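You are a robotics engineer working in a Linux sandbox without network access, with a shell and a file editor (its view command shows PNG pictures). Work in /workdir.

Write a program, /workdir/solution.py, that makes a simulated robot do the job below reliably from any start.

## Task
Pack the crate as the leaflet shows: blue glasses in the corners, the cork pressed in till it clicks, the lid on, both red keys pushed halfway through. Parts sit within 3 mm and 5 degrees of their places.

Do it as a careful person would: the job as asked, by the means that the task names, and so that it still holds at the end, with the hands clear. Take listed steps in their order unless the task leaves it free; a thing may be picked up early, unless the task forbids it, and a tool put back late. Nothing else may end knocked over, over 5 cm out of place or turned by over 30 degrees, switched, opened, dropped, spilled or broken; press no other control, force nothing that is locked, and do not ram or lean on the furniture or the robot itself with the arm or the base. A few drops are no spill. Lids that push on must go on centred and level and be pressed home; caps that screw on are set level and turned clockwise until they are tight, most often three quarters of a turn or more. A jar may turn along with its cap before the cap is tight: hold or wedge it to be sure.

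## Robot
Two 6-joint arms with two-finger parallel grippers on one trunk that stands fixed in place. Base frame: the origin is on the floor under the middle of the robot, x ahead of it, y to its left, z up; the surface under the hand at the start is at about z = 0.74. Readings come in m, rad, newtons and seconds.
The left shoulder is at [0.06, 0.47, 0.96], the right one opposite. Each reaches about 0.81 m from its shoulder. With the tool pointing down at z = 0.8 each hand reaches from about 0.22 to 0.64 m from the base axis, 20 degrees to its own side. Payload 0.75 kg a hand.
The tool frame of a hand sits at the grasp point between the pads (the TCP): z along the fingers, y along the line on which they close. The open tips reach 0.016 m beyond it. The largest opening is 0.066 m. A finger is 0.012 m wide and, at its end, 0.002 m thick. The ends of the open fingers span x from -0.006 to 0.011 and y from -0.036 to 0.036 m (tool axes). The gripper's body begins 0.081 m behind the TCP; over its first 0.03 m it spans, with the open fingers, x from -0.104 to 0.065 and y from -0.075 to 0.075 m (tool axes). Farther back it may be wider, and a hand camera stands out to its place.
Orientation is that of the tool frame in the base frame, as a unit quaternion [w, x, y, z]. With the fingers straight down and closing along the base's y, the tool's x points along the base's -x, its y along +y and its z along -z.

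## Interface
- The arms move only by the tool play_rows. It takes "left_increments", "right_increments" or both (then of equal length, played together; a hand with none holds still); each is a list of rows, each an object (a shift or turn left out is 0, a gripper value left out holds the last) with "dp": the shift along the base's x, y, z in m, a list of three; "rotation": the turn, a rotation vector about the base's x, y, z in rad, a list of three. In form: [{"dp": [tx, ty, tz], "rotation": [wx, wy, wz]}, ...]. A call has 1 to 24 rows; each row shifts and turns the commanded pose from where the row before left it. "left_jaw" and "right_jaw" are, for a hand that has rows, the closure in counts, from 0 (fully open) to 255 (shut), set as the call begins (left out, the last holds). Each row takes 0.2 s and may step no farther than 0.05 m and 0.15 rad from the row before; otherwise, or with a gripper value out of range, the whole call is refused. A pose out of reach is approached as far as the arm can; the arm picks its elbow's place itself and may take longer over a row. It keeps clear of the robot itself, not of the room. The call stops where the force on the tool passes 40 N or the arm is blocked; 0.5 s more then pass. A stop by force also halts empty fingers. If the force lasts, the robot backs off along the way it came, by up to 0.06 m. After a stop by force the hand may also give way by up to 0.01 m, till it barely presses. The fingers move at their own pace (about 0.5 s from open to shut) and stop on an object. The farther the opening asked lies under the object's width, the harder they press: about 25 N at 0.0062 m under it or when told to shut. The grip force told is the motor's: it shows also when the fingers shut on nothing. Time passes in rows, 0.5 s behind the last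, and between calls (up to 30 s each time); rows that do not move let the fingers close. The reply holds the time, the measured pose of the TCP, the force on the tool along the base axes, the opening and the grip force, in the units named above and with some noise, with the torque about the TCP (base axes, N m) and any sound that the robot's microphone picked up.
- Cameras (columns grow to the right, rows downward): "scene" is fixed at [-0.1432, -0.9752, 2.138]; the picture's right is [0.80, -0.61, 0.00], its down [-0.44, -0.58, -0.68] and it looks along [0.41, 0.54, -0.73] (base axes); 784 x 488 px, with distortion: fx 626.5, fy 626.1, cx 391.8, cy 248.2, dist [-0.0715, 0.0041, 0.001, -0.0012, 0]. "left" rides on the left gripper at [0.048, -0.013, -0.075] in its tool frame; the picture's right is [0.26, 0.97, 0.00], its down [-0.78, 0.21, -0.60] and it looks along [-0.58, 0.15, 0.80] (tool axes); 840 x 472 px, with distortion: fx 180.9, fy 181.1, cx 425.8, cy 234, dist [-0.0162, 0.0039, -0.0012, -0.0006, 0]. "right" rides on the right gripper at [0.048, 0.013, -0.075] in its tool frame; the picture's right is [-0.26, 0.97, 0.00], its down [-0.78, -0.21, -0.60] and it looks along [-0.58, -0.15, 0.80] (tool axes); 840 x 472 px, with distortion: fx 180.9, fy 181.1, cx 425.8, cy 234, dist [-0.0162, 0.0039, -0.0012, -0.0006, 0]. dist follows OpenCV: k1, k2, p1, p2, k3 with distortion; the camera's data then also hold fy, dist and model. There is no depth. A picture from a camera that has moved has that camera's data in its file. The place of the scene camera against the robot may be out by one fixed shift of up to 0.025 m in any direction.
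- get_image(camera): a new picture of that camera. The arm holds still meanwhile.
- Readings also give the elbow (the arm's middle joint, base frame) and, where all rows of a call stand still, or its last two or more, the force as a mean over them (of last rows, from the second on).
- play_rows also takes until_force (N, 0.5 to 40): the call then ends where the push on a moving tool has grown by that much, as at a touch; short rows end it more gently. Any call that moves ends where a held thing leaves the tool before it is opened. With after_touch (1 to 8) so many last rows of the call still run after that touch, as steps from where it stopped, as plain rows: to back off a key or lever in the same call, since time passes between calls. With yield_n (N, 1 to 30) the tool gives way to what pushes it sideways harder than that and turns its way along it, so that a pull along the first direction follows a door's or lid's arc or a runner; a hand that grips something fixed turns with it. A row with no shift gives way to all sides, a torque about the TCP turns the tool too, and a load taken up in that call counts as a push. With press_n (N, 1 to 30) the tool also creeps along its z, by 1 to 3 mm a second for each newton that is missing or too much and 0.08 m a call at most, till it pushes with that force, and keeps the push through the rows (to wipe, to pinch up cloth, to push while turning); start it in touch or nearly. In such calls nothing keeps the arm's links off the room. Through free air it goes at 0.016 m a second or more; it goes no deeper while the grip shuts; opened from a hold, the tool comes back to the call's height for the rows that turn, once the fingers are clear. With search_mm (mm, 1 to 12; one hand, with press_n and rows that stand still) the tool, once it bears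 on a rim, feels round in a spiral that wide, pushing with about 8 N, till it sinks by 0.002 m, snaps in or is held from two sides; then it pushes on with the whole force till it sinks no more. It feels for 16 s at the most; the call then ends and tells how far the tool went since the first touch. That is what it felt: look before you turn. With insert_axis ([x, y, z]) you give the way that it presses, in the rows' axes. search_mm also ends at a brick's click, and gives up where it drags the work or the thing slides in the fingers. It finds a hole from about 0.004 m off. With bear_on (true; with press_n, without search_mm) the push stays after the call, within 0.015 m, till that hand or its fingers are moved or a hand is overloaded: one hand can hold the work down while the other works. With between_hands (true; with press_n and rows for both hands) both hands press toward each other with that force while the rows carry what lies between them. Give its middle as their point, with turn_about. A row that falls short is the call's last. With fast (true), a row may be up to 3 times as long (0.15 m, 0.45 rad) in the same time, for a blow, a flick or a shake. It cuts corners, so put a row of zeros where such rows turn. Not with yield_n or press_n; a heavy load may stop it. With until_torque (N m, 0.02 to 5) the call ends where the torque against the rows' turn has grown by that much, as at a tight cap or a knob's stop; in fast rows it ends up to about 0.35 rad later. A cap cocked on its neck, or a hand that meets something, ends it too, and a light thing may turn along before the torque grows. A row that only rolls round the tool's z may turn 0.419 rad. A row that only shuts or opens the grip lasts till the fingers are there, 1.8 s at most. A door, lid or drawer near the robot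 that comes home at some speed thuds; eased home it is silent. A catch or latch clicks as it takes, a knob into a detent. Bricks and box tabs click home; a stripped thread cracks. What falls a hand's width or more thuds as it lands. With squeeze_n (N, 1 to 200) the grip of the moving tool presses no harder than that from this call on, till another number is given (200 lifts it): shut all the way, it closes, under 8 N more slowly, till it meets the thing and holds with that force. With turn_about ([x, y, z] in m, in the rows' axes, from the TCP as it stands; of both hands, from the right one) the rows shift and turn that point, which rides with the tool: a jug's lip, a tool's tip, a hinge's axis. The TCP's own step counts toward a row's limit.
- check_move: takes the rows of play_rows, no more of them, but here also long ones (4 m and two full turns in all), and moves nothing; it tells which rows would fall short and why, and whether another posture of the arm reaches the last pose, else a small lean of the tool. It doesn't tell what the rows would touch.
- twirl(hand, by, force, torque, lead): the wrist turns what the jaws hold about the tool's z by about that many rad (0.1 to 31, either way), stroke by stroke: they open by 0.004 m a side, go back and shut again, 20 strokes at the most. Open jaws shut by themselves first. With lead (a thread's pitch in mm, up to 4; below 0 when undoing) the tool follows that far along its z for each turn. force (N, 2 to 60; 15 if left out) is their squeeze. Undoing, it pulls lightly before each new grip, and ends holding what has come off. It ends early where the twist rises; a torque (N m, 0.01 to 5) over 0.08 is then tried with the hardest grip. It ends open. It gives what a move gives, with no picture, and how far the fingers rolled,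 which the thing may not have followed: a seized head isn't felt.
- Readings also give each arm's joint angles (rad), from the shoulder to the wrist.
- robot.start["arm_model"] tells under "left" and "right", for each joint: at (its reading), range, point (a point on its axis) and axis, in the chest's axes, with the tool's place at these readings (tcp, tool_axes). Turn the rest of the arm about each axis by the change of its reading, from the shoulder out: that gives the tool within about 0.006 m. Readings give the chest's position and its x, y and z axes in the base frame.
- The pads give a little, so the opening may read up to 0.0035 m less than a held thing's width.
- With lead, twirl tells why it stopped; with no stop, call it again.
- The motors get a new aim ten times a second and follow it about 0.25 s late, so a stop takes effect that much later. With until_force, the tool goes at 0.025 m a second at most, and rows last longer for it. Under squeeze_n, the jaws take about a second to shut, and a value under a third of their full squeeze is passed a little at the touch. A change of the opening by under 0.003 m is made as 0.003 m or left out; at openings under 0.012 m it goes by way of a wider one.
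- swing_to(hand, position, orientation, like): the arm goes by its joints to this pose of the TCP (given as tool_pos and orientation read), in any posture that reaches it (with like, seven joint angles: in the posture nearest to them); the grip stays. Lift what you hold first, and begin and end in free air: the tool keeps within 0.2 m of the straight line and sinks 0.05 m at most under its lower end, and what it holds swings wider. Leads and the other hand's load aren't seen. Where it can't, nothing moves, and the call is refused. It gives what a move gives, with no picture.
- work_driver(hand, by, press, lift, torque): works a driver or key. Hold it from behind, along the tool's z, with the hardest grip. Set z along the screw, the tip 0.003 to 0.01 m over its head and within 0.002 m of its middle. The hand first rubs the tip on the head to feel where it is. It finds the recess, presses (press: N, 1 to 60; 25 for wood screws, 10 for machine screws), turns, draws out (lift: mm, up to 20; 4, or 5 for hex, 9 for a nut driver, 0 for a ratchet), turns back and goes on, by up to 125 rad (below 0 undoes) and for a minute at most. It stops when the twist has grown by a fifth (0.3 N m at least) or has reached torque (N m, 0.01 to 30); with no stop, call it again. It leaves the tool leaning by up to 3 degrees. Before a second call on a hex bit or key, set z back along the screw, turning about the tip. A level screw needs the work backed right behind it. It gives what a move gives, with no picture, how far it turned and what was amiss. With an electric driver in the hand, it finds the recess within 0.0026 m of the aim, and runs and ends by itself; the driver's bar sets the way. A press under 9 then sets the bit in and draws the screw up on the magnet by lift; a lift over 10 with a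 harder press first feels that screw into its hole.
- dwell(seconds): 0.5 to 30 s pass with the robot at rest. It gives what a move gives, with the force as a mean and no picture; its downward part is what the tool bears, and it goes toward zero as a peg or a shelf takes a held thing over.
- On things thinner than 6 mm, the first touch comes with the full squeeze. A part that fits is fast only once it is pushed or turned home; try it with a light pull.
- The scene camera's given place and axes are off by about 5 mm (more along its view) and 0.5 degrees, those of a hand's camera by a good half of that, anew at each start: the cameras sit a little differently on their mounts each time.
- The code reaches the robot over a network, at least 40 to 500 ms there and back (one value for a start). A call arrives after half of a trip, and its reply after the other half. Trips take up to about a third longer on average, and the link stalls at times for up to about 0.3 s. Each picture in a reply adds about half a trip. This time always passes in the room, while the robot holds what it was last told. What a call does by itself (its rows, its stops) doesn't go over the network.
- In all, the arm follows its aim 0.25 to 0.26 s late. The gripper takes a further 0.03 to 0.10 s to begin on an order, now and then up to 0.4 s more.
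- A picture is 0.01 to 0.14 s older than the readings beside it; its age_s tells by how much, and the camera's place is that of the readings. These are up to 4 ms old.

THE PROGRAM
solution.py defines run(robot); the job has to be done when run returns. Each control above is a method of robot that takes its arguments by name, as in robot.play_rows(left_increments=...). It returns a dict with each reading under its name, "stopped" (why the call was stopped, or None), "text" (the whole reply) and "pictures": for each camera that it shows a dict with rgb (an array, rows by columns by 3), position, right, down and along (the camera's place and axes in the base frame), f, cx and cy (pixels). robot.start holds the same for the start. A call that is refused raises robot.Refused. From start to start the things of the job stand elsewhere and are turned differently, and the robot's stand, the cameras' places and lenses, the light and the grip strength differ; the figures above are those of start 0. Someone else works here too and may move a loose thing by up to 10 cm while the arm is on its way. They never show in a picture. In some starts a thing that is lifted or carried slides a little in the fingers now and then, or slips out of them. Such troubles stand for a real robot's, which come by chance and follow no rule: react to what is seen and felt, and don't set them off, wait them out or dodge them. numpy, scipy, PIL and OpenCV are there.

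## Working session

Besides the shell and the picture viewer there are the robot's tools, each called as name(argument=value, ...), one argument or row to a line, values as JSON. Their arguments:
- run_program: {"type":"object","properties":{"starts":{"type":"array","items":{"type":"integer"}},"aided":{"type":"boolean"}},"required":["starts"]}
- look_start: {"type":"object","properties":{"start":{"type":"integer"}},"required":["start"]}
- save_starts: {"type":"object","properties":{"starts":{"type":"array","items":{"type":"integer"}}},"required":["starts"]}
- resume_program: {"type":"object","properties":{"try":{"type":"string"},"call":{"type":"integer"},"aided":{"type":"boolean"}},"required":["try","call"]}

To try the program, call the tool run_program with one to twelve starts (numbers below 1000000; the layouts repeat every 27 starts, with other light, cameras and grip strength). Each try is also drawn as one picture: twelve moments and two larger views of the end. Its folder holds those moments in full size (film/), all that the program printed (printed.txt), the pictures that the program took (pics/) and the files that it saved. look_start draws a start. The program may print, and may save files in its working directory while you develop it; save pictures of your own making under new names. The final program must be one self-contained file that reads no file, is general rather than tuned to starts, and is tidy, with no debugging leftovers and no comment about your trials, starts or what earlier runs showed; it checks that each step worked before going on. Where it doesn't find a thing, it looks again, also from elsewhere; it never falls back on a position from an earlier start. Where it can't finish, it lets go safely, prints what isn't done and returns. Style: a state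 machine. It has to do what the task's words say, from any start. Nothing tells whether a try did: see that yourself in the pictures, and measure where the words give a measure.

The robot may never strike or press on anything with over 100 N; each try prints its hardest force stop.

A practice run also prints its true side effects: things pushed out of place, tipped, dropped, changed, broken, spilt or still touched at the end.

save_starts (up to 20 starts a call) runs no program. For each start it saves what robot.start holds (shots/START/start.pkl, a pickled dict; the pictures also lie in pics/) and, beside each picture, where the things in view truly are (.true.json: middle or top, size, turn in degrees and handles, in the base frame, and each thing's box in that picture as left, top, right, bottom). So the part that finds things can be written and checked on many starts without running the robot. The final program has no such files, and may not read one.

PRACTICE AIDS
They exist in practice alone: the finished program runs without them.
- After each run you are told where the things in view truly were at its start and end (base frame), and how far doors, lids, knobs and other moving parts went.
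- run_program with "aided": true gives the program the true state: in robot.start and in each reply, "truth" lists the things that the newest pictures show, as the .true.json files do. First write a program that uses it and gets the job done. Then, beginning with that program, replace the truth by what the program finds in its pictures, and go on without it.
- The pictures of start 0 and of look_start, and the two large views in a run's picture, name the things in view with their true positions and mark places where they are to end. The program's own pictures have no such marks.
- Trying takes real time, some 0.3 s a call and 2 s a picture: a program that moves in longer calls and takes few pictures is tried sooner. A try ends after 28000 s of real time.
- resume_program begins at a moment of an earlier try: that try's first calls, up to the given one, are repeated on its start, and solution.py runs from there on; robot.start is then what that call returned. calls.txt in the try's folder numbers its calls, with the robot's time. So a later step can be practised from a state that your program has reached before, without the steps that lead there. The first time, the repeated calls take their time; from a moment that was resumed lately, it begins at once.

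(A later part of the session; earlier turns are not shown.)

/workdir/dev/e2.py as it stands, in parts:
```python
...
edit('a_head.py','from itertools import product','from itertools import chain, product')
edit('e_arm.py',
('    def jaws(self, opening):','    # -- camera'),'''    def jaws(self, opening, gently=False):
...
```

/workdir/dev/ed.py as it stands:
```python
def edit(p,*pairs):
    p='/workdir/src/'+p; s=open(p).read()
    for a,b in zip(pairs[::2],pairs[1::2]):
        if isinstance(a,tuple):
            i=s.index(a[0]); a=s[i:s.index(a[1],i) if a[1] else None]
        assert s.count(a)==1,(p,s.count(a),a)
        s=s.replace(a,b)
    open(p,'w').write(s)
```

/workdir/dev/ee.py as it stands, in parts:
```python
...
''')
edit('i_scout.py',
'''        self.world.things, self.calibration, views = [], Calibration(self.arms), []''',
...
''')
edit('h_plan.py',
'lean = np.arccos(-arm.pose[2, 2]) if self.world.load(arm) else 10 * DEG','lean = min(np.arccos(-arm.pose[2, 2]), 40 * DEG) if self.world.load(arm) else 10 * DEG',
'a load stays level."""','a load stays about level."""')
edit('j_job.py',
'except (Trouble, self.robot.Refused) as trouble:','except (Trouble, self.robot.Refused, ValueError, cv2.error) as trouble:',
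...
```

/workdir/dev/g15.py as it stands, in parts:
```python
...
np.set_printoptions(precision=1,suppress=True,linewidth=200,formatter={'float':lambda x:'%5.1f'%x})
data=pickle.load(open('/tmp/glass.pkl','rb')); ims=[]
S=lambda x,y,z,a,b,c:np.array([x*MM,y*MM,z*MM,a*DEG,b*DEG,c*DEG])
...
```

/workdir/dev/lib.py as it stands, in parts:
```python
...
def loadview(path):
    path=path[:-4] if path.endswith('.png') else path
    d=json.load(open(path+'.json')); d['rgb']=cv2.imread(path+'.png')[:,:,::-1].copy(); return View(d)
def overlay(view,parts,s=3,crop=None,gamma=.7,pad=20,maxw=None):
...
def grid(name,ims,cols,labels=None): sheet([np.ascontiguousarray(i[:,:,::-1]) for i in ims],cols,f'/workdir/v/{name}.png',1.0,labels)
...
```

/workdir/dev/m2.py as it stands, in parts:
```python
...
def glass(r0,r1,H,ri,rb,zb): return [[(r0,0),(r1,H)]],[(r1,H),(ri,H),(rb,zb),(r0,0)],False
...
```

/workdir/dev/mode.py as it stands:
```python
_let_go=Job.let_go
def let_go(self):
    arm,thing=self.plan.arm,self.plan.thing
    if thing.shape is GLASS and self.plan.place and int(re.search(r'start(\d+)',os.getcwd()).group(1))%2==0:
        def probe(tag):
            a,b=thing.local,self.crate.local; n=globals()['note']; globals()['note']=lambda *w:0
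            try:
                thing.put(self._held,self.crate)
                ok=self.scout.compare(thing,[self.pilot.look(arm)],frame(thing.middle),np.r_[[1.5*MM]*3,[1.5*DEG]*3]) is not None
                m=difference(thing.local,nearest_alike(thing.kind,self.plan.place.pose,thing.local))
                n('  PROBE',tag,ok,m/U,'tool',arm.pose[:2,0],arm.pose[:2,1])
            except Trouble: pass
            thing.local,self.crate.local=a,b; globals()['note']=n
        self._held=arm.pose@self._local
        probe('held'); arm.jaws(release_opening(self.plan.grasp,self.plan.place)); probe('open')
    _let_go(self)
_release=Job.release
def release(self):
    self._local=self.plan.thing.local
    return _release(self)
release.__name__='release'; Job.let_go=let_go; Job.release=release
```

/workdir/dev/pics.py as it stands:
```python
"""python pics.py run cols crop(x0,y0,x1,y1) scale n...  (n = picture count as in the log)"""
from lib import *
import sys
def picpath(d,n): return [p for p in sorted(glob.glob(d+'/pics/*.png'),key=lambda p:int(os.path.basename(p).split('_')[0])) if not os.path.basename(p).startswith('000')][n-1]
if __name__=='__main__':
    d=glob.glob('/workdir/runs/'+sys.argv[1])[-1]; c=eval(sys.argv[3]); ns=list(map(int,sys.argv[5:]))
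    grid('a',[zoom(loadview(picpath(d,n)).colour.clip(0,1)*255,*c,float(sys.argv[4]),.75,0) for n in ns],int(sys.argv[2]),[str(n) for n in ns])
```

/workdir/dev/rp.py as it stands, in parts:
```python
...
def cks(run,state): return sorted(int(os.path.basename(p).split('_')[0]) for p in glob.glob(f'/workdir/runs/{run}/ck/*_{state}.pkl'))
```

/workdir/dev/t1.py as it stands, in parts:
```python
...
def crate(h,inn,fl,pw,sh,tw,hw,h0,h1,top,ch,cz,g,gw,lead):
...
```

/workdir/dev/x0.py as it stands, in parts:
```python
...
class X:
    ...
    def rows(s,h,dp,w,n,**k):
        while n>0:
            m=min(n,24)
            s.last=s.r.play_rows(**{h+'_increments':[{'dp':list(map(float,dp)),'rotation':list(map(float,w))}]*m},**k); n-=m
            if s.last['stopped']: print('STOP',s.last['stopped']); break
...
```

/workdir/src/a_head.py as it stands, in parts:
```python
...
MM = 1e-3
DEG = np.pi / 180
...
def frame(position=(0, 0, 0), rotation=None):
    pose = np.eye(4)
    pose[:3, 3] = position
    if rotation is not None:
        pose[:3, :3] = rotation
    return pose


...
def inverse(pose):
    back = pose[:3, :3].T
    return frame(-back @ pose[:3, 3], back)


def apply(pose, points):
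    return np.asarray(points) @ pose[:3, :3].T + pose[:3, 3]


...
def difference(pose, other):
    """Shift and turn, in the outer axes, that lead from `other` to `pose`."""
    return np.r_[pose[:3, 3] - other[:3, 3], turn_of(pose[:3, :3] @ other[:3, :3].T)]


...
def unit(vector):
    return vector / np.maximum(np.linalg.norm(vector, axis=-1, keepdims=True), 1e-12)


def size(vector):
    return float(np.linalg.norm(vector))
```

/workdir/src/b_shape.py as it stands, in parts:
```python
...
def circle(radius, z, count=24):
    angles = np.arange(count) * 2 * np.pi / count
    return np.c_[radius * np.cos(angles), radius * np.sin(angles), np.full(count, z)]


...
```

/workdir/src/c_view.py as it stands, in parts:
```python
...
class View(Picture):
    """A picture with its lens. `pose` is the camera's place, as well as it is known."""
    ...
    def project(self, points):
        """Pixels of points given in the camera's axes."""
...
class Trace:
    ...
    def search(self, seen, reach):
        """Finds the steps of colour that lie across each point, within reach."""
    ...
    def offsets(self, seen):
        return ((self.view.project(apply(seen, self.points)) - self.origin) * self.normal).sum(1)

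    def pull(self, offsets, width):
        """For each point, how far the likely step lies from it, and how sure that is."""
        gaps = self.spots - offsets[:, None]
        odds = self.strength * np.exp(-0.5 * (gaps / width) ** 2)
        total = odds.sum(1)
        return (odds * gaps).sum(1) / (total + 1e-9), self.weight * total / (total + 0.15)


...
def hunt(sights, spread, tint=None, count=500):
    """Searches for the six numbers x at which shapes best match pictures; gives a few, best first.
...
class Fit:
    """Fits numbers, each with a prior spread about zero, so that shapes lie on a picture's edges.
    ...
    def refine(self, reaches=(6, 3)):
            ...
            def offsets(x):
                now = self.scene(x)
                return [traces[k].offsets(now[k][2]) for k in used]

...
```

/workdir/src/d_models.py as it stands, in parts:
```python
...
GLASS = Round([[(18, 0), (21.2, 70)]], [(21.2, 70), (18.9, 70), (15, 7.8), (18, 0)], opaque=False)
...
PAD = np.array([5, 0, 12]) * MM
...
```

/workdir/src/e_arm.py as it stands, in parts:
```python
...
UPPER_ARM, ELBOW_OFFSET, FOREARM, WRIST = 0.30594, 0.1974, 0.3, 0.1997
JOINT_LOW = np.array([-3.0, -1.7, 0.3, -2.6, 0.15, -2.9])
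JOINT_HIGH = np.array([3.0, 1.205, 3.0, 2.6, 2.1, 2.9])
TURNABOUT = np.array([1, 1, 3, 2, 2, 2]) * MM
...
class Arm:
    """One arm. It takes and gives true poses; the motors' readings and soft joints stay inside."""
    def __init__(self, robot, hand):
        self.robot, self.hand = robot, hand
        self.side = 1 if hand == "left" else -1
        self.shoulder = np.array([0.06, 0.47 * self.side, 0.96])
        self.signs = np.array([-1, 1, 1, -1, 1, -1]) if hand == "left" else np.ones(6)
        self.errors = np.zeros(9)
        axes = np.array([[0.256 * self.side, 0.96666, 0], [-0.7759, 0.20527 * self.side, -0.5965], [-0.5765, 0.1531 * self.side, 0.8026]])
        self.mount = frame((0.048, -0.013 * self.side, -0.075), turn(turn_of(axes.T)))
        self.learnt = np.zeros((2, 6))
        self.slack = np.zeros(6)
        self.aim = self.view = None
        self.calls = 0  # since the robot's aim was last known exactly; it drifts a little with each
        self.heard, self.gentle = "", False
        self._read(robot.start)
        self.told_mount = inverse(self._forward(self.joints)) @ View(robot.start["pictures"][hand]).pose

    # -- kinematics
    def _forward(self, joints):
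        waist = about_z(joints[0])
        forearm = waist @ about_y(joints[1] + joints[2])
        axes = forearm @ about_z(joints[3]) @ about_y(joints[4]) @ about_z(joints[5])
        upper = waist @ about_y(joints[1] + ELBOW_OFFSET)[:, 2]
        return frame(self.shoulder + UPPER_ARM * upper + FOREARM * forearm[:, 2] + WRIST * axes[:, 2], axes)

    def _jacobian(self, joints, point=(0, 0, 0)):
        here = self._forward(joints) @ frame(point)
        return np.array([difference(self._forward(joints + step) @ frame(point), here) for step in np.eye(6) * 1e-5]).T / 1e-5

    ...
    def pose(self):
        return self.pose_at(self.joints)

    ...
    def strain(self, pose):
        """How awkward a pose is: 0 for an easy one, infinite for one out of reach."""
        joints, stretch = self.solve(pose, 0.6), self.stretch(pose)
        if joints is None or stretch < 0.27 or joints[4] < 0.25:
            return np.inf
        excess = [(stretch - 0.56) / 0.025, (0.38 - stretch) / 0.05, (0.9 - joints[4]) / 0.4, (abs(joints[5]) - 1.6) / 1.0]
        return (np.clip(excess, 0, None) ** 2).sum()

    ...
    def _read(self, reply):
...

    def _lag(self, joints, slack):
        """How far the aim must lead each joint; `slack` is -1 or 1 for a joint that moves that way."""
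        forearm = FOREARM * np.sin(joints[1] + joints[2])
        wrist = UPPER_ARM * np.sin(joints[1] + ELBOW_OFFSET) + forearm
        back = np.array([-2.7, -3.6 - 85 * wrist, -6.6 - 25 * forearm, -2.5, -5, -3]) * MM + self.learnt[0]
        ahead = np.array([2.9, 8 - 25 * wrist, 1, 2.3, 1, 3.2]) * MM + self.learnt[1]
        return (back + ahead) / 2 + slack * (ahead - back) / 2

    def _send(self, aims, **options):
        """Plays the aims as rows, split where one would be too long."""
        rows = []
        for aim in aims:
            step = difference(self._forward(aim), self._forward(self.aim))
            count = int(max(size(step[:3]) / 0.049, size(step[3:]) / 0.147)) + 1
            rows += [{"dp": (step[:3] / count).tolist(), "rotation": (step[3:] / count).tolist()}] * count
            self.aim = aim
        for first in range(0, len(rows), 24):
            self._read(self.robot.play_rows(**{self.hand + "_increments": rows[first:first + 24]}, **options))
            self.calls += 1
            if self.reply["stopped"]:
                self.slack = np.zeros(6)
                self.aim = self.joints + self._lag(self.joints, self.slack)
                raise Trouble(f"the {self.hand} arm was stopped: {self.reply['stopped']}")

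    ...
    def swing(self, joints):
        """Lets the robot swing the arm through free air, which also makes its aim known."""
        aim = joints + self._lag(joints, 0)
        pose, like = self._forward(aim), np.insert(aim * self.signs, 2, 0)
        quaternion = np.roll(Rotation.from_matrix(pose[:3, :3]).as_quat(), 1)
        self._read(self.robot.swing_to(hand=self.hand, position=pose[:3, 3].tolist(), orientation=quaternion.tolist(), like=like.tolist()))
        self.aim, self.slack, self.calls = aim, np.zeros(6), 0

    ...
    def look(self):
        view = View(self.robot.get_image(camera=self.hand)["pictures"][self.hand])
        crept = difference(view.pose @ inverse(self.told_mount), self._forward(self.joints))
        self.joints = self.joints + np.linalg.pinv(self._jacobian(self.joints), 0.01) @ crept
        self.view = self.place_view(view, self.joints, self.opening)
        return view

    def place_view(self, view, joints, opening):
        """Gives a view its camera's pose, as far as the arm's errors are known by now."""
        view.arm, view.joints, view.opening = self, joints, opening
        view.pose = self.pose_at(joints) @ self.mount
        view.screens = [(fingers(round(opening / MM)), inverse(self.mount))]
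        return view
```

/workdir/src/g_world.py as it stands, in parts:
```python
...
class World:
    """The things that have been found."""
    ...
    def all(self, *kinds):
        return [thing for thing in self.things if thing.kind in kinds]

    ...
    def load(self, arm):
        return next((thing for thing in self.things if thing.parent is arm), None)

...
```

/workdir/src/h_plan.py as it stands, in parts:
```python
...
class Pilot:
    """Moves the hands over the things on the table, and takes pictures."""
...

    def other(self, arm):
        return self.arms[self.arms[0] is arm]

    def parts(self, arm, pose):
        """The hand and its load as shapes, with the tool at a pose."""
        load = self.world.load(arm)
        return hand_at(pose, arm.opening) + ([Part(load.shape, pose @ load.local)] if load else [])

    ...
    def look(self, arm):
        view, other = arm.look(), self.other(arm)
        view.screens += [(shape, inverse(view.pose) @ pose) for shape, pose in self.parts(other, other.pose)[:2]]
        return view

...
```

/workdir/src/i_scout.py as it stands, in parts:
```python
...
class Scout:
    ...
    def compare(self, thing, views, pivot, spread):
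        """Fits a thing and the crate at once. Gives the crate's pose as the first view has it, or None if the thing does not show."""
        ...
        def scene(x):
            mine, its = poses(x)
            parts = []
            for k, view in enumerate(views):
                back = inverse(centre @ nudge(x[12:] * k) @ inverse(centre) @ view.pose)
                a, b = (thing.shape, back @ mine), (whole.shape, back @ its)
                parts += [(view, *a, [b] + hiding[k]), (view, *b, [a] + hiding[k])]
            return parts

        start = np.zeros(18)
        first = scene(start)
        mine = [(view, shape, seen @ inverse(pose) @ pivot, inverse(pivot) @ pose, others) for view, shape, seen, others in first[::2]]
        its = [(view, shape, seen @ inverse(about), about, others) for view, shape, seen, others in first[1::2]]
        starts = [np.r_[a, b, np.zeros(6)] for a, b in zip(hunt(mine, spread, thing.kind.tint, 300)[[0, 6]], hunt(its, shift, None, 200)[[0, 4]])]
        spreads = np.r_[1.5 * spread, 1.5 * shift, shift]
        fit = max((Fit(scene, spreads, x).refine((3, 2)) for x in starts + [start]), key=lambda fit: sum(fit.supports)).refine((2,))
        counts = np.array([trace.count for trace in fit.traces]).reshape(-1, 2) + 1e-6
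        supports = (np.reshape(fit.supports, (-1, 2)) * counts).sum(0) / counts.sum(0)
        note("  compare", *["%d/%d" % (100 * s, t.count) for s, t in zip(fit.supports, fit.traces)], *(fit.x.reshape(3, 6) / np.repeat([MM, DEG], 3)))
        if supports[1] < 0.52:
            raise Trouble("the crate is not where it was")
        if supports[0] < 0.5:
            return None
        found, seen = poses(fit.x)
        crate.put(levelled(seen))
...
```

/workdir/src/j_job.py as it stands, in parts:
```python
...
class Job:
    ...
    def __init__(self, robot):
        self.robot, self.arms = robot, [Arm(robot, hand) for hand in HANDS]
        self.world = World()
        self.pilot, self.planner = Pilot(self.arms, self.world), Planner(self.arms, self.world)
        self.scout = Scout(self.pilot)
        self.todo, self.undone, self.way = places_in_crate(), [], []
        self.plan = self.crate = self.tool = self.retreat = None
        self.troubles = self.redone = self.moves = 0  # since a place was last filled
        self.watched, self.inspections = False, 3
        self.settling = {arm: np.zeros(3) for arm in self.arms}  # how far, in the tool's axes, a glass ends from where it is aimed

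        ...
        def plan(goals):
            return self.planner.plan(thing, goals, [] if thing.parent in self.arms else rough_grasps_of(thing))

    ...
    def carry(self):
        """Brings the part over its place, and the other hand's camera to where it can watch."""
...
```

```bash
cd /workdir; cp -r src bak/src_ctx8_start; cd dev; : > mode.py
cat > e1.py <<'EOF'
from ed import edit
import re
edit('e_arm.py',
"JOINT_LOW = np.array([-3.0, -1.7, 0.3, -2.6, 0.15, -2.9])\nJOINT_HIGH = np.array([3.0, 1.205, 3.0, 2.6, 2.1, 2.9])",
"JOINT_LOW = np.array([-3.0, -1.7, 0.3, -2.6, 0.15, -3.0])\nJOINT_HIGH = np.array([3.0, 1.205, 3.0, 2.6, 2.1, 3.0])",
"        self.aim = self.view = None\n","        self.aim = self.view = self.other = None\n",
"""        self.told_mount = inverse(self._forward(self.joints)) @ View(robot.start["pictures"][hand]).pose
""","",
"if joints is None or stretch < 0.27 or joints[4] < 0.25:","if joints is None or stretch < 0.27 or joints[4] < 0.25 or abs(joints[3]) > 2.4 or abs(joints[5]) > 2.8:",
"""    def _lag(self, joints, slack):""",
"""    def _call(self, control, **arguments):
        \"\"\"Uses a control of the robot. Its reply tells of both arms.\"\"\"
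        reply = control(**arguments)
        self._read(reply)
        self.other._read(reply)

    def _lag(self, joints, slack):""",
"""self._read(self.robot.play_rows(**{self.hand + "_increments": rows[first:first + 24]}, **options))""",
"""self._call(self.robot.play_rows, **{self.hand + "_increments": rows[first:first + 24]}, **options)""",
"""self._read(self.robot.swing_to(hand=self.hand, position=pose[:3, 3].tolist(), orientation=quaternion.tolist(), like=like.tolist()))""",
"""self._call(self.robot.swing_to, hand=self.hand, position=pose[:3, 3].tolist(), orientation=quaternion.tolist(), like=like.tolist())""",
("        view = View(self.robot.get_image(camera","    def place_view"),
"""        self.view = self.place_view(View(self.robot.get_image(camera=self.hand)["pictures"][self.hand]), self.joints, self.opening)
        return self.view

""")
edit('h_plan.py',("    def other(self, arm):","    def parts("),"")
for f in ('h_plan.py','j_job.py'):
    p='/workdir/src/'+f; s=open(p).read()
    s=re.sub(r'self\.(?:pilot\.)?other\(([\w.]+)\)',r'\1.other',s); open(p,'w').write(s)
edit('j_job.py',"        self.world = World()\n","        self.arms[0].other, self.arms[1].other = self.arms[::-1]\n        self.world = World()\n")
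EOF
python e1.py; cd ..; grep -n "\.other\b" src/*.py | cut -c1-170; cat dev/lib.py
```

```text
src/e_arm.py:40:        self.aim = self.view = self.other = None
src/e_arm.py:111:        self.other._read(reply)
src/h_plan.py:191:        other = arm.other
src/h_plan.py:228:            self.park(arm.other, False)
src/h_plan.py:256:        worker, view = arm.other, copy(arm.view)
src/h_plan.py:288:        view, other = arm.look(), arm.other
src/h_plan.py:294:        self.park(arm.other)
src/j_job.py:14:        self.arms[0].other, self.arms[1].other = self.arms[::-1]
src/j_job.py:216:            self.pilot.park(arm.other)
src/j_job.py:281:        self.pilot.park(arm.other)
src/j_job.py:308:        return [self.pilot.look(arm) for arm in [self.plan.arm] + [self.plan.arm.other] * self.watched]
src/j_job.py:329:        arm, thing, watcher = self.plan.arm, self.plan.thing, self.plan.arm.other
import glob
for _f in sorted(glob.glob('/workdir/src/*.py')): exec(compile(open(_f).read(),_f,'exec'),globals())
import pickle,json,os,time
from util import zoom,save,lastrun
from sheet import sheet
def loadview(path):
    path=path[:-4] if path.endswith('.png') else path
    d=json.load(open(path+'.json')); d['rgb']=cv2.imread(path+'.png')[:,:,::-1].copy(); return View(d)
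def overlay(view,parts,s=3,crop=None,gamma=.7,pad=20,maxw=None):
    pts=[]
    for shape,seen,*o in parts:
        t=Trace(view,shape,seen,o[0] if o else (),spacing=3)
        if t.count: pts.append(view.project(apply(seen,t.points)))
    P=np.concatenate(pts) if pts else np.array([[420.,230]])
    if crop is None:
        a=np.maximum(P.min(0)-pad,0).astype(int); b=np.minimum(P.max(0)+pad,view.limits+1).astype(int); crop=(*a,*b)
    if maxw: s=min(maxw/(crop[2]-crop[0]),maxw*.75/(crop[3]-crop[1]))
    im=zoom((view.colour.clip(0,1)*255),*crop,s,gamma,0)
    for k,p in enumerate(pts):
        for q in p: cv2.circle(im,tuple(np.round(((q-crop[:2]+.5)*s-.5)*16).astype(int)),14,[(255,0,255),(0,255,255),(0,255,0),(255,255,0),(255,255,255)][k%5],-1,cv2.LINE_AA,4)
    return im
def grid(name,ims,cols,labels=None): sheet([np.ascontiguousarray(i[:,:,::-1]) for i in ims],cols,f'/workdir/v/{name}.png',1.0,labels)
def fitdims(build,D,items,free=None,reaches=(4,3,2,2),mk=lambda a:Shape(*a),psp=None):
    """items: list of [view,seen]; refines seen and dims jointly"""
    D=dict(D); free=free or list(D); psp=np.r_[[.005]*3,[3*DEG]*3] if psp is None else psp
    for reach in reaches:
        S=mk(build(**D)); Sd=[mk(build(**{**D,k:D[k]+.05})) for k in free]
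        H=np.eye(len(free))/3.**2; g=np.zeros(len(free)); sup=[]
        for it in items:
            v,seen=it[:2]; oth=it[2] if len(it)>2 else ()
            f=Fit(lambda x:[(v,S,seen@nudge(x),oth)],psp).refine((reach,)); seen=it[1]=seen@nudge(f.x); sup.append(f.support)
            t=Trace(v,S,seen,oth,spacing=3)
            if t.count<5: continue
            t.search(seen,reach); gap,w=t.pull(np.zeros(t.count),max(.7,reach/2.5)); eye=inverse(seen)[:3,3]
            Jp=np.array([t.offsets(seen@nudge(e*1e-5))/1e-5 for e in np.eye(6)]).T
            Jd=[]
            for s in Sd:
                E=s.outline(eye); P=E[t.index,0]+t.share[:,None]*(E[t.index,1]-E[t.index,0])
                Jd.append(((v.project(apply(seen,P))-t.origin)*t.normal).sum(1)/.05)
            J=np.c_[Jp,np.array(Jd).T]; A=J.T@(J*w[:,None]); b=J.T@(w*gap); A[:6,:6]+=np.diag(1/psp**2)
            K=A[6:,:6]@np.linalg.inv(A[:6,:6]); H+=A[6:,6:]-K@A[:6,6:]; g+=b[6:]-K@b[:6]
        d=np.linalg.solve(H,g)
        for k,e in zip(free,d): D[k]=round(float(D[k]+e),2)
        print(reach,round(np.mean(sup),3),{k:D[k] for k in free})
    print('sd',dict(zip(free,np.sqrt(np.diag(np.linalg.inv(H))).round(2).tolist())))
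    return D
from spy import readspy
np.set_printoptions(precision=2,suppress=True,linewidth=170)
class FakeRobot:
    def __init__(s,start,d='/workdir/runs/008_start6'): s.start={**start,'pictures':{h:{**json.load(open(f'{d}/pics/000_{h}.json')),'rgb':np.full((472,840,3),99,np.uint8)} for h in HANDS}}
def loadrun(d):
    """-> arms, shots [(tag,note,hand,joints,opening,png)], truth"""
    L=readspy(d); arms={h:Arm(FakeRobot(L[0][2]),h) for h in HANDS}; shots=[]; tag=None; note={}; n=0; truth={}
    pics=[p for p in sorted(glob.glob(d+'/pics/*.png'),key=lambda p:int(os.path.basename(p).split('_')[0])) if not os.path.basename(p).startswith('000')]
    for name,k,r in L:
        for t in r.get('truth',[]): truth.setdefault((t['name'],tuple(t['centre'])),t)
        if name=='note':
            if k['tag']!='acc': tag,note=k['tag'],r
        elif name=='get_image':
            a=arms[k['camera']]; shots.append((tag,note,a.hand,a.joints,a.opening,pics[n])); n+=1
        elif name!='start':
            for a in arms.values():
                if a.hand+'_tool_pos' in r: a._read(r)
    return arms,shots,list(truth.values())
def shotview(arms,s): return arms[s[2]].place_view(loadview(s[5]),s[3],s[4])
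```

```bash
cd /workdir/dev; cat >> rp.py <<'EOF'
_resume=resume; _look=Arm.look
def _legacy(self):
    if not hasattr(self,'told_mount'): return _look(self)
    view = View(self.robot.get_image(camera=self.hand)["pictures"][self.hand])
    crept = difference(view.pose @ inverse(self.told_mount), self._forward(self.joints))
    self.joints = self.joints + np.linalg.pinv(self._jacobian(self.joints), 0.01) @ crept
    self.view = self.place_view(view, self.joints, self.opening)
    return view
Arm.look=_legacy
def resume(run,n,state):
    job,robot=_resume(run,n,state); job.arms[0].other,job.arms[1].other=job.arms[::-1]; return job,robot
EOF
grep -n "trouble\|  check \|take lid\|take key" ../runs/019_start66/log.txt | tail -22 | cut -c1-170
```

```text
391: 800 223 1760   check orange glass True [-1.7 0.2 0.2 0.0 0.1 0.0]
406: 830 230 1813   check orange glass True [0.6 -3.5 -0.1 -0.0 0.2 0.0]
421: 860 237 1873   check orange glass True [-0.4 1.0 0.4 -0.4 0.1 -0.0]
437: 895 244 1939   check orange glass True [0.9 0.0 1.0 -0.0 0.2 0.0]
442: 902 246 1956   check blue glass True [0.3 1.8 0.3 0.1 0.1 0.0]
446: 902 246 1956   check blue glass True [-1.9 0.1 0.3 -0.2 -0.0 -0.0]
450: 902 246 1956   check blue glass True [-1.4 0.7 0.4 0.0 -0.2 0.0]
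454: 902 246 1956   check blue glass True [-1.4 1.3 0.2 0.1 0.2 0.0]
458: 902 246 1956   check orange glass True [-1.6 -0.1 0.4 0.0 -0.1 -0.0]
462: 902 246 1956   check orange glass True [-0.2 0.9 0.4 0.2 0.1 0.0]
466: 902 246 1956   check orange glass True [0.8 0.0 0.3 0.1 0.5 -0.0]
470: 902 246 1956   check corked flask True [0.8 -0.7 0.5 -0.1 0.0 0.0]
474: 902 246 1956   check orange glass True [-0.2 -0.6 0.3 -0.1 0.1 -0.0]
475: 902 246 1956 take lid right 12.0 [727.6 -172.4 756.4] lean 52 stretch 0.58 to [320.1 0.9 821.0]
490: 938 256 2030   check lid True [-0.3 0.1 0.6 0.0 0.3 0.4]
492: 938 256 2030 take key left 3.6 [605.1 87.0 747.2] lean 20 stretch 0.58 to [320.6 -96.7 837.0]
499: 960 262 2076 trouble: the crate is not where it was
512: 991 274 2139   check key True [0.5 3.5 -0.5 0.4 0.3 -0.1]
514: 991 274 2139 take key right 2.9 [320.6 -93.9 836.5] lean 0 stretch 0.488 to [320.1 -97.4 837.0]
535:1039 292 2219   check key True [0.4 0.5 -0.1 -0.1 -0.5 -0.0]
537:1039 292 2219 take key left 4.0 [424.9 324.1 753.2] lean 9 stretch 0.371 to [319.2 92.0 837.0]
554:1081 306 2294   check key True [1.0 0.0 -0.0 -0.0 0.1 0.1]
```

```bash
cd /workdir/dev; python pics.py 019_start66 2 0,0,840,472 0.9 261 262 273 274 && python - <<'EOF'
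import cv2,numpy as np
from pics import picpath
for n in (261,262,273,274):
    im=cv2.imread(picpath('/workdir/runs/019_start66',n))[:,:,::-1]
    print(n,[(round((im[...,k]>=250).mean(),3)) for k in range(3)], (im.min(2)>=250).mean())
EOF
```

```text
261 [np.float64(0.035), np.float64(0.013), np.float64(0.0)] 5.044390637610977e-06
262 [np.float64(0.002), np.float64(0.001), np.float64(0.0)] 5.801049233252623e-05
273 [np.float64(0.013), np.float64(0.009), np.float64(0.0)] 0.00011097659402744148
274 [np.float64(0.029), np.float64(0.017), np.float64(0.0)] 4.5399515738498786e-05
```

View /workdir/v/a.png

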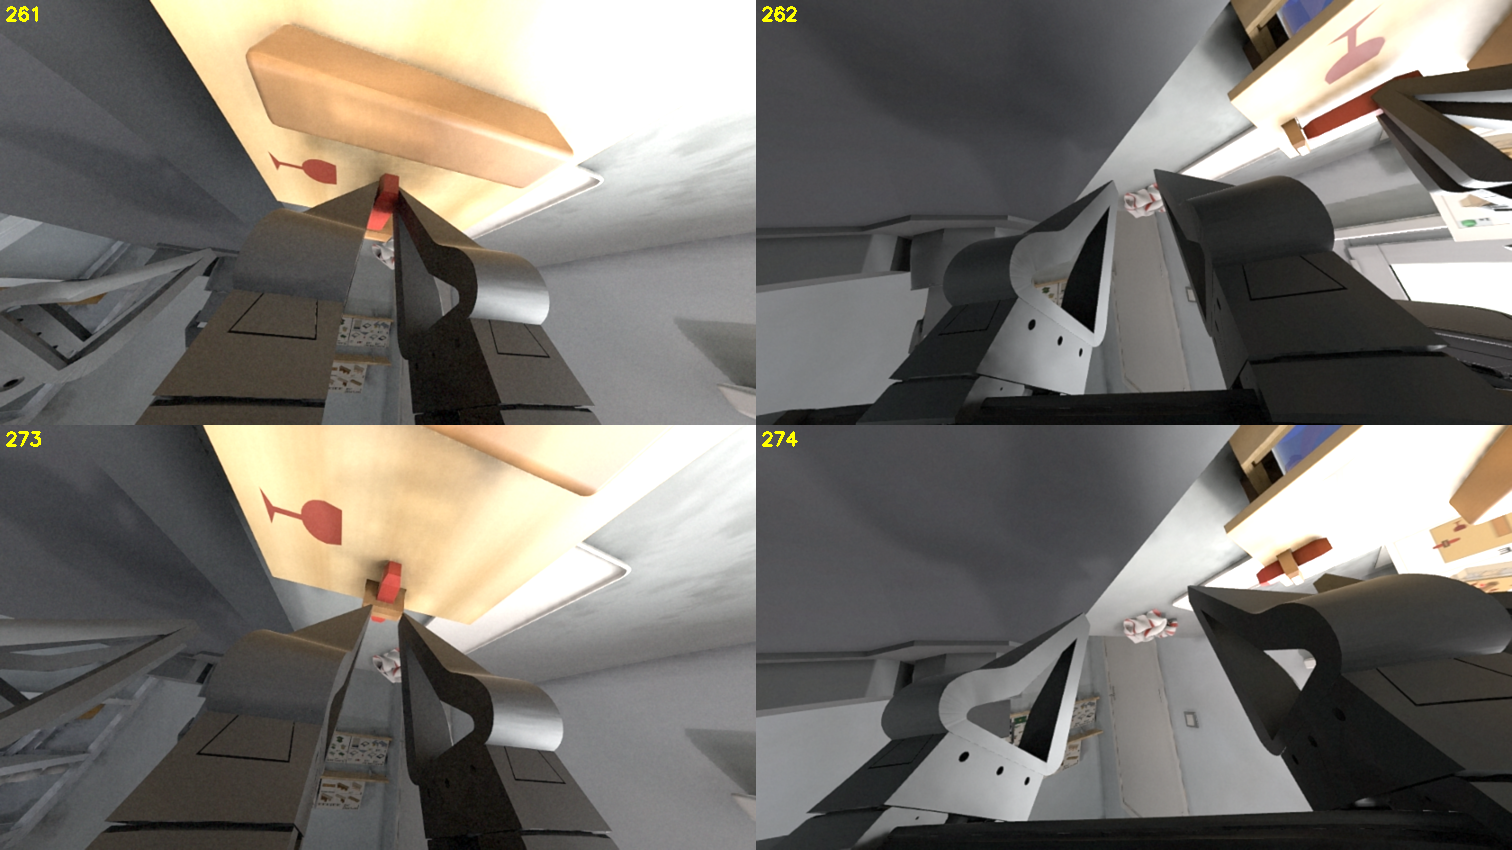

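```bash
cd /workdir/dev; python - <<'EOF'
import cv2,numpy as np,glob
from pics import picpath
for n in (261,262,273,274):
    im=cv2.imread(picpath('/workdir/runs/019_start66',n))[:,:,::-1]
    print(n,np.percentile(im.reshape(-1,3),[90,95,98,99,99.9],axis=0).round().astype(int).tolist())
im=cv2.imread(picpath('/workdir/runs/019_start66',261))[:,:,::-1]
print(im[20:160:20,720], im[60,700:712])
for d in sorted(glob.glob('/workdir/runs/019_*')):
    P=np.array([np.percentile(cv2.imread(p)[::3,::3,::-1].reshape(-1,3),[99.5],axis=0)[0] for p in sorted(glob.glob(d+'/pics/*_left.png'))[::6]])
    print(d[-7:],P.max(0),np.median(P,0))
EOF
```

```text
261 [[201, 184, 163], [242, 229, 201], [254, 246, 217], [255, 252, 224], [255, 255, 241]]
262 [[121, 122, 114], [185, 174, 149], [200, 203, 183], [211, 207, 190], [255, 254, 239]]
273 [[194, 179, 161], [213, 196, 181], [233, 225, 210], [253, 247, 223], [255, 255, 237]]
274 [[125, 123, 115], [221, 209, 178], [254, 244, 221], [255, 254, 236], [255, 255, 246]]
[[255 249 218]
 [253 243 210]
 [248 236 206]
 [241 228 200]
 [248 236 211]
 [252 248 221]
 [158 169 173]] [[249 237 208]
 [251 238 207]
 [250 237 209]
 [249 237 209]
 [248 236 208]
 [248 237 209]
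 [248 237 208]
 [248 238 208]
 [247 236 206]
 [247 235 205]
 [250 236 208]
 [248 236 208]]
start54 [255. 255. 255.] [255. 255. 234.]
start55 [255. 255. 255.] [240.5 230.5 215. ]
start56 [238. 209. 186.] [217. 194. 169.]
start64 [255.   255.   249.81] [237. 223. 193.]
start66 [255. 255. 246.] [231.  225.  217.5]
start67 [252. 255. 255.] [214. 219. 207.]
start71 [252.   227.81 207.  ] [221. 206. 183.]
start78 [250. 230. 204.] [210. 185. 159.]
start84 [243. 235. 223.] [215.31 193.   178.  ]
start87 [255. 255. 255.] [252.5 244.5 234. ]
start88 [244.   220.   219.81] [209.5 202.5 192.5]
```

```bash
cd /workdir/dev; sed -n 492,512p ../runs/019_start66/log.txt | cut -c1-200; cat > q1.py <<'EOF'
from rp import *
import rp
job,robot=resume('019_start66',cks('019_start66','carry')[-3],'carry'); print(robot.n)
views=[]; look=Pilot.look
def lk(self,arm): v=look(self,arm); views.append(v); return v
Pilot.look=lk
fits=[]; ref=Fit.refine
def rf(self,reaches=(6,3)): r=ref(self,reaches); fits.append(r); return r
Fit.refine=rf
try:
    st=job.carry()
    st()
except Exception as e: print('EXC',repr(e))
f=fits[-1]; print(f.supports,[t.count for t in f.traces])
ims=[]
parts=f.scene(f.x)
for k in (1,3):
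    v,shape,seen,oth=parts[k]; t=f.traces[k]; g,w=t.pull(t.offsets(seen),.6)
    im=cv2.resize(v.rgb,None,fx=1.0,fy=1.0)
    for p,ww,w0 in zip(v.project(apply(seen,t.points)),w,t.weight): cv2.circle(im,tuple(p.round().astype(int)),1,(0,255,0) if ww>.4*w0 else (255,0,255),-1)
    ims.append(im[:300])
grid('a',ims,1)
EOF
V=1 python q1.py | tail -8 | cut -c1-200
```

```text
 938 256 2030 take key left 3.6 [605.1 87.0 747.2] lean 20 stretch 0.58 to [320.6 -96.7 837.0]
 943 257 2044   track key 0.84 0.64 tint 0.99 48 [1.0 -1.0 0.2] [0.6 -1.4 0.3]
 945 258 2048   track key 0.77 0.53 tint 0.97 129 [-0.0 0.4 -0.3] [-0.7 -0.2 -0.1]
 950 258 2057   shut [-0.8 -0.9 -1.3 0.1 0.4 0.4] opening 10.9 [-3.5 2.7 1.0]
 955 258 2072   watcher True [165.6 -156.8 889.5] [0.5 -0.4 -0.8]
 957 260 2072   compare 82/40 42/194 71/21 80/150 [0.3 0.1 0.5 0.0 3.9 -0.1] [-1.5 -0.4 -0.7 0.2 -0.4 0.0] [-1.3 0.0 -0.8 0.4 -0.2 -0.2]
 960 262 2076   compare 77/40 31/217 61/30 82/142 [-0.3 0.1 0.5 -0.0 -0.0 -0.0] [-0.3 0.3 -0.8 0.1 -0.2 0.1] [0.0 0.8 -0.9 0.4 -0.1 -0.1]
 960 262 2076 trouble: the crate is not where it was
 968 264 2097   track crate 0.7 tint 0.96 518 [-1.2 2.6 0.0] [-0.5 0.2 0.1]
 972 264 2116   watcher True [163.3 -153.5 888.5] [0.5 -0.4 -0.8]
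 974 266 2116   compare 79/41 64/210 0/0 39/145 [0.6 -0.2 -1.1 0.2 0.6 -0.0] [0.6 1.3 -0.5 0.6 -0.2 0.4] [0.9 -0.2 -1.5 0.2 0.1 -0.0]
 977 268 2120   compare 80/40 66/220 61/29 42/135 [-0.2 0.0 0.2 -0.1 -0.1 -0.1] [0.5 -0.1 -0.3 0.2 0.1 -0.1] [0.1 0.4 -0.3 0.3 -0.0 0.5]
 981 268 2127   brink [0.5 0.7 0.4 -0.3 -0.6 0.2] [-0.9 1.3 0.0]
 984 270 2130   compare 80/36 65/191 55/18 42/123 [0.4 -0.1 -0.6 0.3 -0.0 0.0] [0.3 0.5 -0.2 0.2 0.2 0.1] [1.9 -0.9 -1.1 -0.0 0.1 -0.8]
 984 270 2130   probe [-0.6 -0.3 1.3 -0.3 -0.6 0.0] [-3.0 4.8 0.0]
 987 272 2133   compare 79/28 82/94 52/14 43/121 [-0.2 0.1 0.8 0.2 0.8 -0.0] [-0.8 -1.6 -0.6 0.2 -0.2 0.1] [-0.3 -0.7 -1.0 0.4 -0.2 -0.1]
 987 272 2133   pushed [0.6 1.1 0.5 0.4 0.5 -0.3] [-2.7 4.8 0.1]
 987 272 2133   seated [0.6 1.1 0.5 0.4 0.5 -0.3] [-2.7 4.8 0.1] 10.9
 991 274 2139   compare 83/57 42/145 48/28 75/129 [-0.1 -1.2 -0.8 0.1 -0.0 -0.3] [-0.0 -4.1 -0.7 -0.2 -0.3 -0.2] [-0.9 0.5 -1.1 0.1 -0.2 0.4]
 991 274 2139   check0 key True [0.5 3.5 -0.5 0.4 0.3 -0.1]
 991 274 2139   check key True [0.5 3.5 -0.5 0.4 0.3 -0.1]
968
  watcher True [ 163.33 -153.51  888.52] [ 0.47 -0.43 -0.77]
  compare 79/41 64/209 0/0 39/145 [ 0.62 -0.23 -1.1   0.19  0.57 -0.03] [ 0.58  1.31 -0.53  0.57 -0.16  0.43] [ 1.02 -0.24 -1.53  0.16  0.05 -0.11]
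  compare 80/41 66/220 61/29 42/136 [-0.2   0.05  0.26 -0.08 -0.05 -0.12] [ 0.52 -0.09 -0.36  0.17  0.12 -0.06] [ 0.32  0.33 -0.58  0.24 -0.05  0.46]
  brink [ 0.55  0.63  0.31 -0.2  -0.52  0.23] [-0.9  1.3  0. ]
  compare 80/36 66/191 56/18 41/123 [ 0.39 -0.13 -0.71  0.27 -0.17  0.08] [ 0.28  0.55 -0.21  0.17  0.24  0.09] [ 1.62 -0.91 -0.77  0.1   0.18 -0.71]
  probe [-0.63 -0.27  1.28 -0.37 -0.62 -0.01] [-3.   4.8  0. ]
[np.float64(0.8073696072906684), np.float64(0.6626422655562667), np.float64(0.560529318420021), np.float64(0.4176938946515056)] [36, 191, 18, 123]
```

View /workdir/v/a.png

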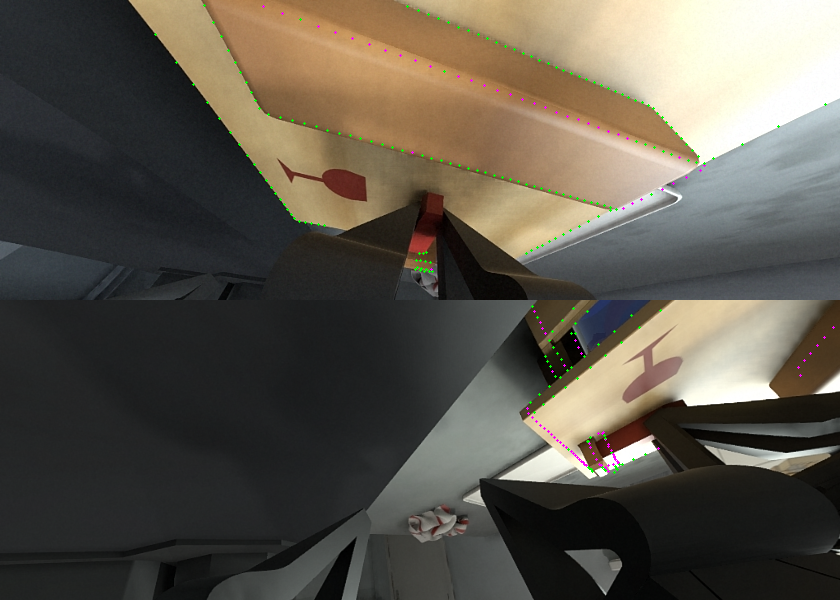

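```bash
cd /workdir/dev; cat > e2.py <<'EOF'
from ed import edit
edit('i_scout.py',
("        start = np.zeros(18)\n        first = scene(start)","        counts = np.array([trace.count"),
"""        def hunted(x, scale):
            \"\"\"The numbers with those of the thing replaced by the outcome of a search.\"\"\"
            sights = [(view, shape, seen @ inverse(pose) @ pivot, inverse(pivot) @ pose, others) for view, shape, seen, others in scene(x)[::2]]
            return np.r_[hunt(sights, scale * spread, thing.kind.tint, 300)[0], x[6:]]

        start = np.zeros(18)
        its = [(view, shape, seen @ inverse(about), about, others) for view, shape, seen, others in scene(start)[1::2]]
        each = [hunt([sight], shift, None, 200)[0] for sight in its]
        apart, together = np.r_[start[:6], each[0], each[0] - each[-1]], np.r_[start[:6], hunt(its, shift, None, 150)[0], start[12:]]
        spreads = np.r_[1.5 * spread, 1.5 * shift, shift]
        fits = [Fit(scene, spreads, x).refine((3, 2)) for x in (start, hunted(together, 1), hunted(apart, np.array(SCALE)))]
        fit = max(fits, key=lambda fit: sum(fit.supports) - PENALTY * size(fit.x / spreads) ** 2).refine((2,))
""")
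EOF
python e2.py; cat >> lib.py <<'EOF'
SCALE=eval(os.environ.get('SCALE','[1,1,.3,.3,.2,.3]')); PENALTY=float(os.environ.get('PEN','0.01'))
EOF
V=1 python q1.py | grep -v "^\[" | cut -c1-200 | tail -5; sed -i 's/\[-3\],.carry.); print/[-4],"carry"); print/' q1.py;  V=1 python q1.py | grep -v "^\[" | cut -c1-200 | tail -5
STEPS='[(0,S(2.5,.5,2.5,1,3,1)),(1,S(2.5,.5,2.5,1,3,1)*.6)]'
time python g9.py "{'A':$STEPS}"
```

```text
968
  watcher True [ 163.33 -153.51  888.52] [ 0.47 -0.43 -0.77]
  compare 79/41 64/209 0/0 78/146 [ 0.61 -0.22 -1.07  0.18  0.55 -0.03] [ 0.59  1.28 -0.56  0.52 -0.2   0.4 ] [-0.78  4.81 -0.79  0.3   0.19  0.37]
  compare 79/41 66/220 81/32 78/131 [ 0.15 -0.06 -0.19 -0.12  0.39 -0.22] [ 0.45 -0.08 -0.41  0.08  0.09 -0.01] [ 0.7   4.71 -0.44  0.44  0.03  0.23]
EXC StopIteration('diverged at 983: play_rows vs get_image')
  watcher True [ 165.61 -156.76  889.46] [ 0.47 -0.43 -0.77]
  compare 82/40 66/199 79/18 81/150 [ 0.74 -0.11 -0.36  0.39  4.07 -0.09] [-1.44  4.29 -0.23  0.05  0.12  0.58] [-1.06  4.68 -0.35  0.31  0.27  0.39]
  compare 78/42 68/218 78/33 82/142 [ 0.44 -0.1  -0.45 -0.03  0.77 -0.18] [ 0.29  0.06 -0.73 -0.14  0.02  0.03] [ 0.15  5.12 -0.62  0.29  0.    0.37]
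  brink [-1.61 -2.89 45.95  1.87  0.16 -0.56] [-0.1  1.3 -2.5]
EXC StopIteration('diverged at 963: get_image vs play_rows')
A mean [-0.06 -0.01] sd [1.55 0.73] rms 1.71 worst [2.32 2.48 2.55 7.67 7.71  nan]
real	1m2.641s
user	1m4.095s
sys	0m0.944s
```

```bash
cd /workdir/dev; cat > g16.py <<'EOF'
from rp import *
import sys
np.set_printoptions(precision=1,suppress=True,linewidth=200)
data=pickle.load(open('/tmp/glass.pkl','rb')); data=[d for d in data if len(d[3]) in(3,5)]
S=lambda x,y,z,a,b,c:np.array([x*MM,y*MM,z*MM,a*DEG,b*DEG,c*DEG])
E=[];ims=[];labs=[]; part=int(sys.argv[1]) if sys.argv[1:] else None
for i,(run,n,t,shots,rel) in enumerate(data):
    if part is not None and i%2!=part: continue
    job,robot=resume(run,n,'carry'); th=job.plan.thing; arm=job.plan.arm; l0=th.local
    views=[arm.place_view(loadview(p),j,o) for p,j,o,_ in shots[:2]]; out=[]; seen=None
    for k,f in ((0,1),(1,.6)):
        arm.joints=views[k].joints
        for ff in (f,2.5,4):
            try: s=job.scout.compare(th,[views[k]],arm.pose@frame(PAD),ff*S(2.5,.5,2.5,1,3,1))
            except Trouble: s=None; break
            if s is not None: break
        seen=s if s is not None else seen
        d=difference(inverse(frame(PAD))@th.local@inverse(l0)@frame(PAD),np.eye(4))/np.repeat([MM,DEG],3); out.append((ff,s is not None,d))
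    if seen is None: print(run,n,'none'); continue
    im=overlay(views[1],[(GLASS,inverse(views[1].pose)@th.pose)],maxw=330,pad=14)
    arm.joints=rel
    e=apply(inverse(seen),th.middle)[:2]-t
    R=unit((inverse(job.crate.pose)@arm.pose)[:2,:2].T); e=R@e/MM; E.append(e)
    if size(e)>2.3 or not all(o[1] for o in out): print(run,n,th.kind.name,e,*out); ims.append(im); labs.append(f'{run[-2:]} {n}')
E=np.array(E); print(len(E),E.mean(0),E.std(0),'rms',np.sqrt((E**2).sum(1).mean()))
if ims: grid('a%s'%(part or ''),ims,4,labs)
EOF
(python g16.py 0 > /tmp/o0 & python g16.py 1 > /tmp/o1; wait); cat /tmp/o0 /tmp/o1 | sed 's/array//g' | cut -c1-190
```

```text
019_start55 380 blue glass [ 1.1 -4.4] (1, True, ([ 1.3, -0.1, -0.9,  0.3, -0.7, -0. ])) (0.6, True, ([ 1.4, -0. , -1. ,  0.3, -0.4,  0.1]))
019_start55 435 blue glass [ 0.7 -3.3] (1, True, ([-0.5, -0. , -0.1,  0.2,  0.3, -0.3])) (0.6, True, ([-0.3, -0. , -0.5,  0.5,  0.4, -0.3]))
019_start64 539 orange glass [-2.1 -1.4] (1, True, ([ 1.2,  0.1, -0.2, -0.3, -0.2,  0.1])) (0.6, True, ([ 1.4,  0.1, -0.7, -0.4, -0.1,  0.2]))
019_start66 690 orange glass [-7.5 -1.7] (1, True, ([ 0.2, -0.4,  2.4,  0.7, -3.7, -0.2])) (0.6, True, ([ 0.1, -0.9,  2.3,  1.3, -3.5, -0.4]))
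019_start87 504 blue glass [-0.6  2.2] (1, True, ([-0.1, -0.2, -0.4,  0.6, -0.6, -0.1])) (0.6, True, ([ 0.4,  0. , -0.9,  0.5, -0.2,  0.1]))
019_start87 563 blue glass [-0.5  3.5] (1, True, ([ 1.4, -0.2, -1.4,  0.2,  0.5, -0.1])) (0.6, True, ([ 1.4, -0.1, -1.6,  0.5,  0.5, -0.3]))
019_start87 615 orange glass [1.9 1.6] (1, True, ([ 0.4,  0.1, -0.6, -0.4, -0.6, -0.1])) (0.6, True, ([ 0.7,  0.1, -1.2, -0.7, -0.1,  0.2]))
019_start87 670 orange glass [1.4 1.9] (1, True, ([ 0.5,  0.1, -0.9, -1.8, -0.1,  0.5])) (0.6, True, ([ 0.7,  0.1, -1. , -1.8,  0.2,  0.7]))
019_start88 822 orange glass [1.8 1.5] (1, True, ([-0. , -0.3, -1.3, -0.1,  0.4,  0.1])) (0.6, True, ([ 0.7,  0. , -1.8,  0.1,  0.1, -0. ]))
49 [0. 0.] [1.4 1.2] rms 1.8406104025132273
019_start55 461 blue glass [-0.2 -2.5] (1, True, ([ 1.2,  0.1,  0.4,  0.2, -0.3, -0.1])) (0.6, True, ([ 1.3,  0.1,  0.1,  0.5, -0.1, -0.2]))
019_start66 627 orange glass [-7.1 -2.9] (1, True, ([-0.5, -0.1,  3.5,  1.8, -3.4, -0.5])) (0.6, True, ([-0.3, -0.5,  3.1,  1.4, -3.7, -0.3]))
019_start66 785 orange glass [-2.4  0.8] (1, True, ([ 0.2, -0.2,  0.4,  0.2,  1.4, -0. ])) (0.6, True, ([ 1.1, -0.1, -0.2,  1.1, -0.1, -0.2]))
019_start67 453 blue glass [-4.7 -0.5] (1, True, ([-1.3, -0.3, -2.4, -0.2,  0.2,  0.2])) (0.6, True, ([-3.4, -0.1, -0.7, -0.6, -2.3,  0.3]))
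019_start87 589 blue glass [-0.8  4.8] (1, True, ([-1.1,  0. , -0.1,  0.3, -0.7, -0. ])) (0.6, True, ([-0.9,  0. , -0.3,  0.4, -0.6, -0.1]))
019_start87 645 orange glass [1.6 1.9] (1, True, ([-0.6,  0.1,  0.1, -1.2, -0. ,  0.5])) (0.6, True, ([-0.4,  0.1, -0.6, -1.5,  0.4,  0.6]))
48 [-0.2 -0. ] [1.5 1.2] rms 1.9177693042645492
```

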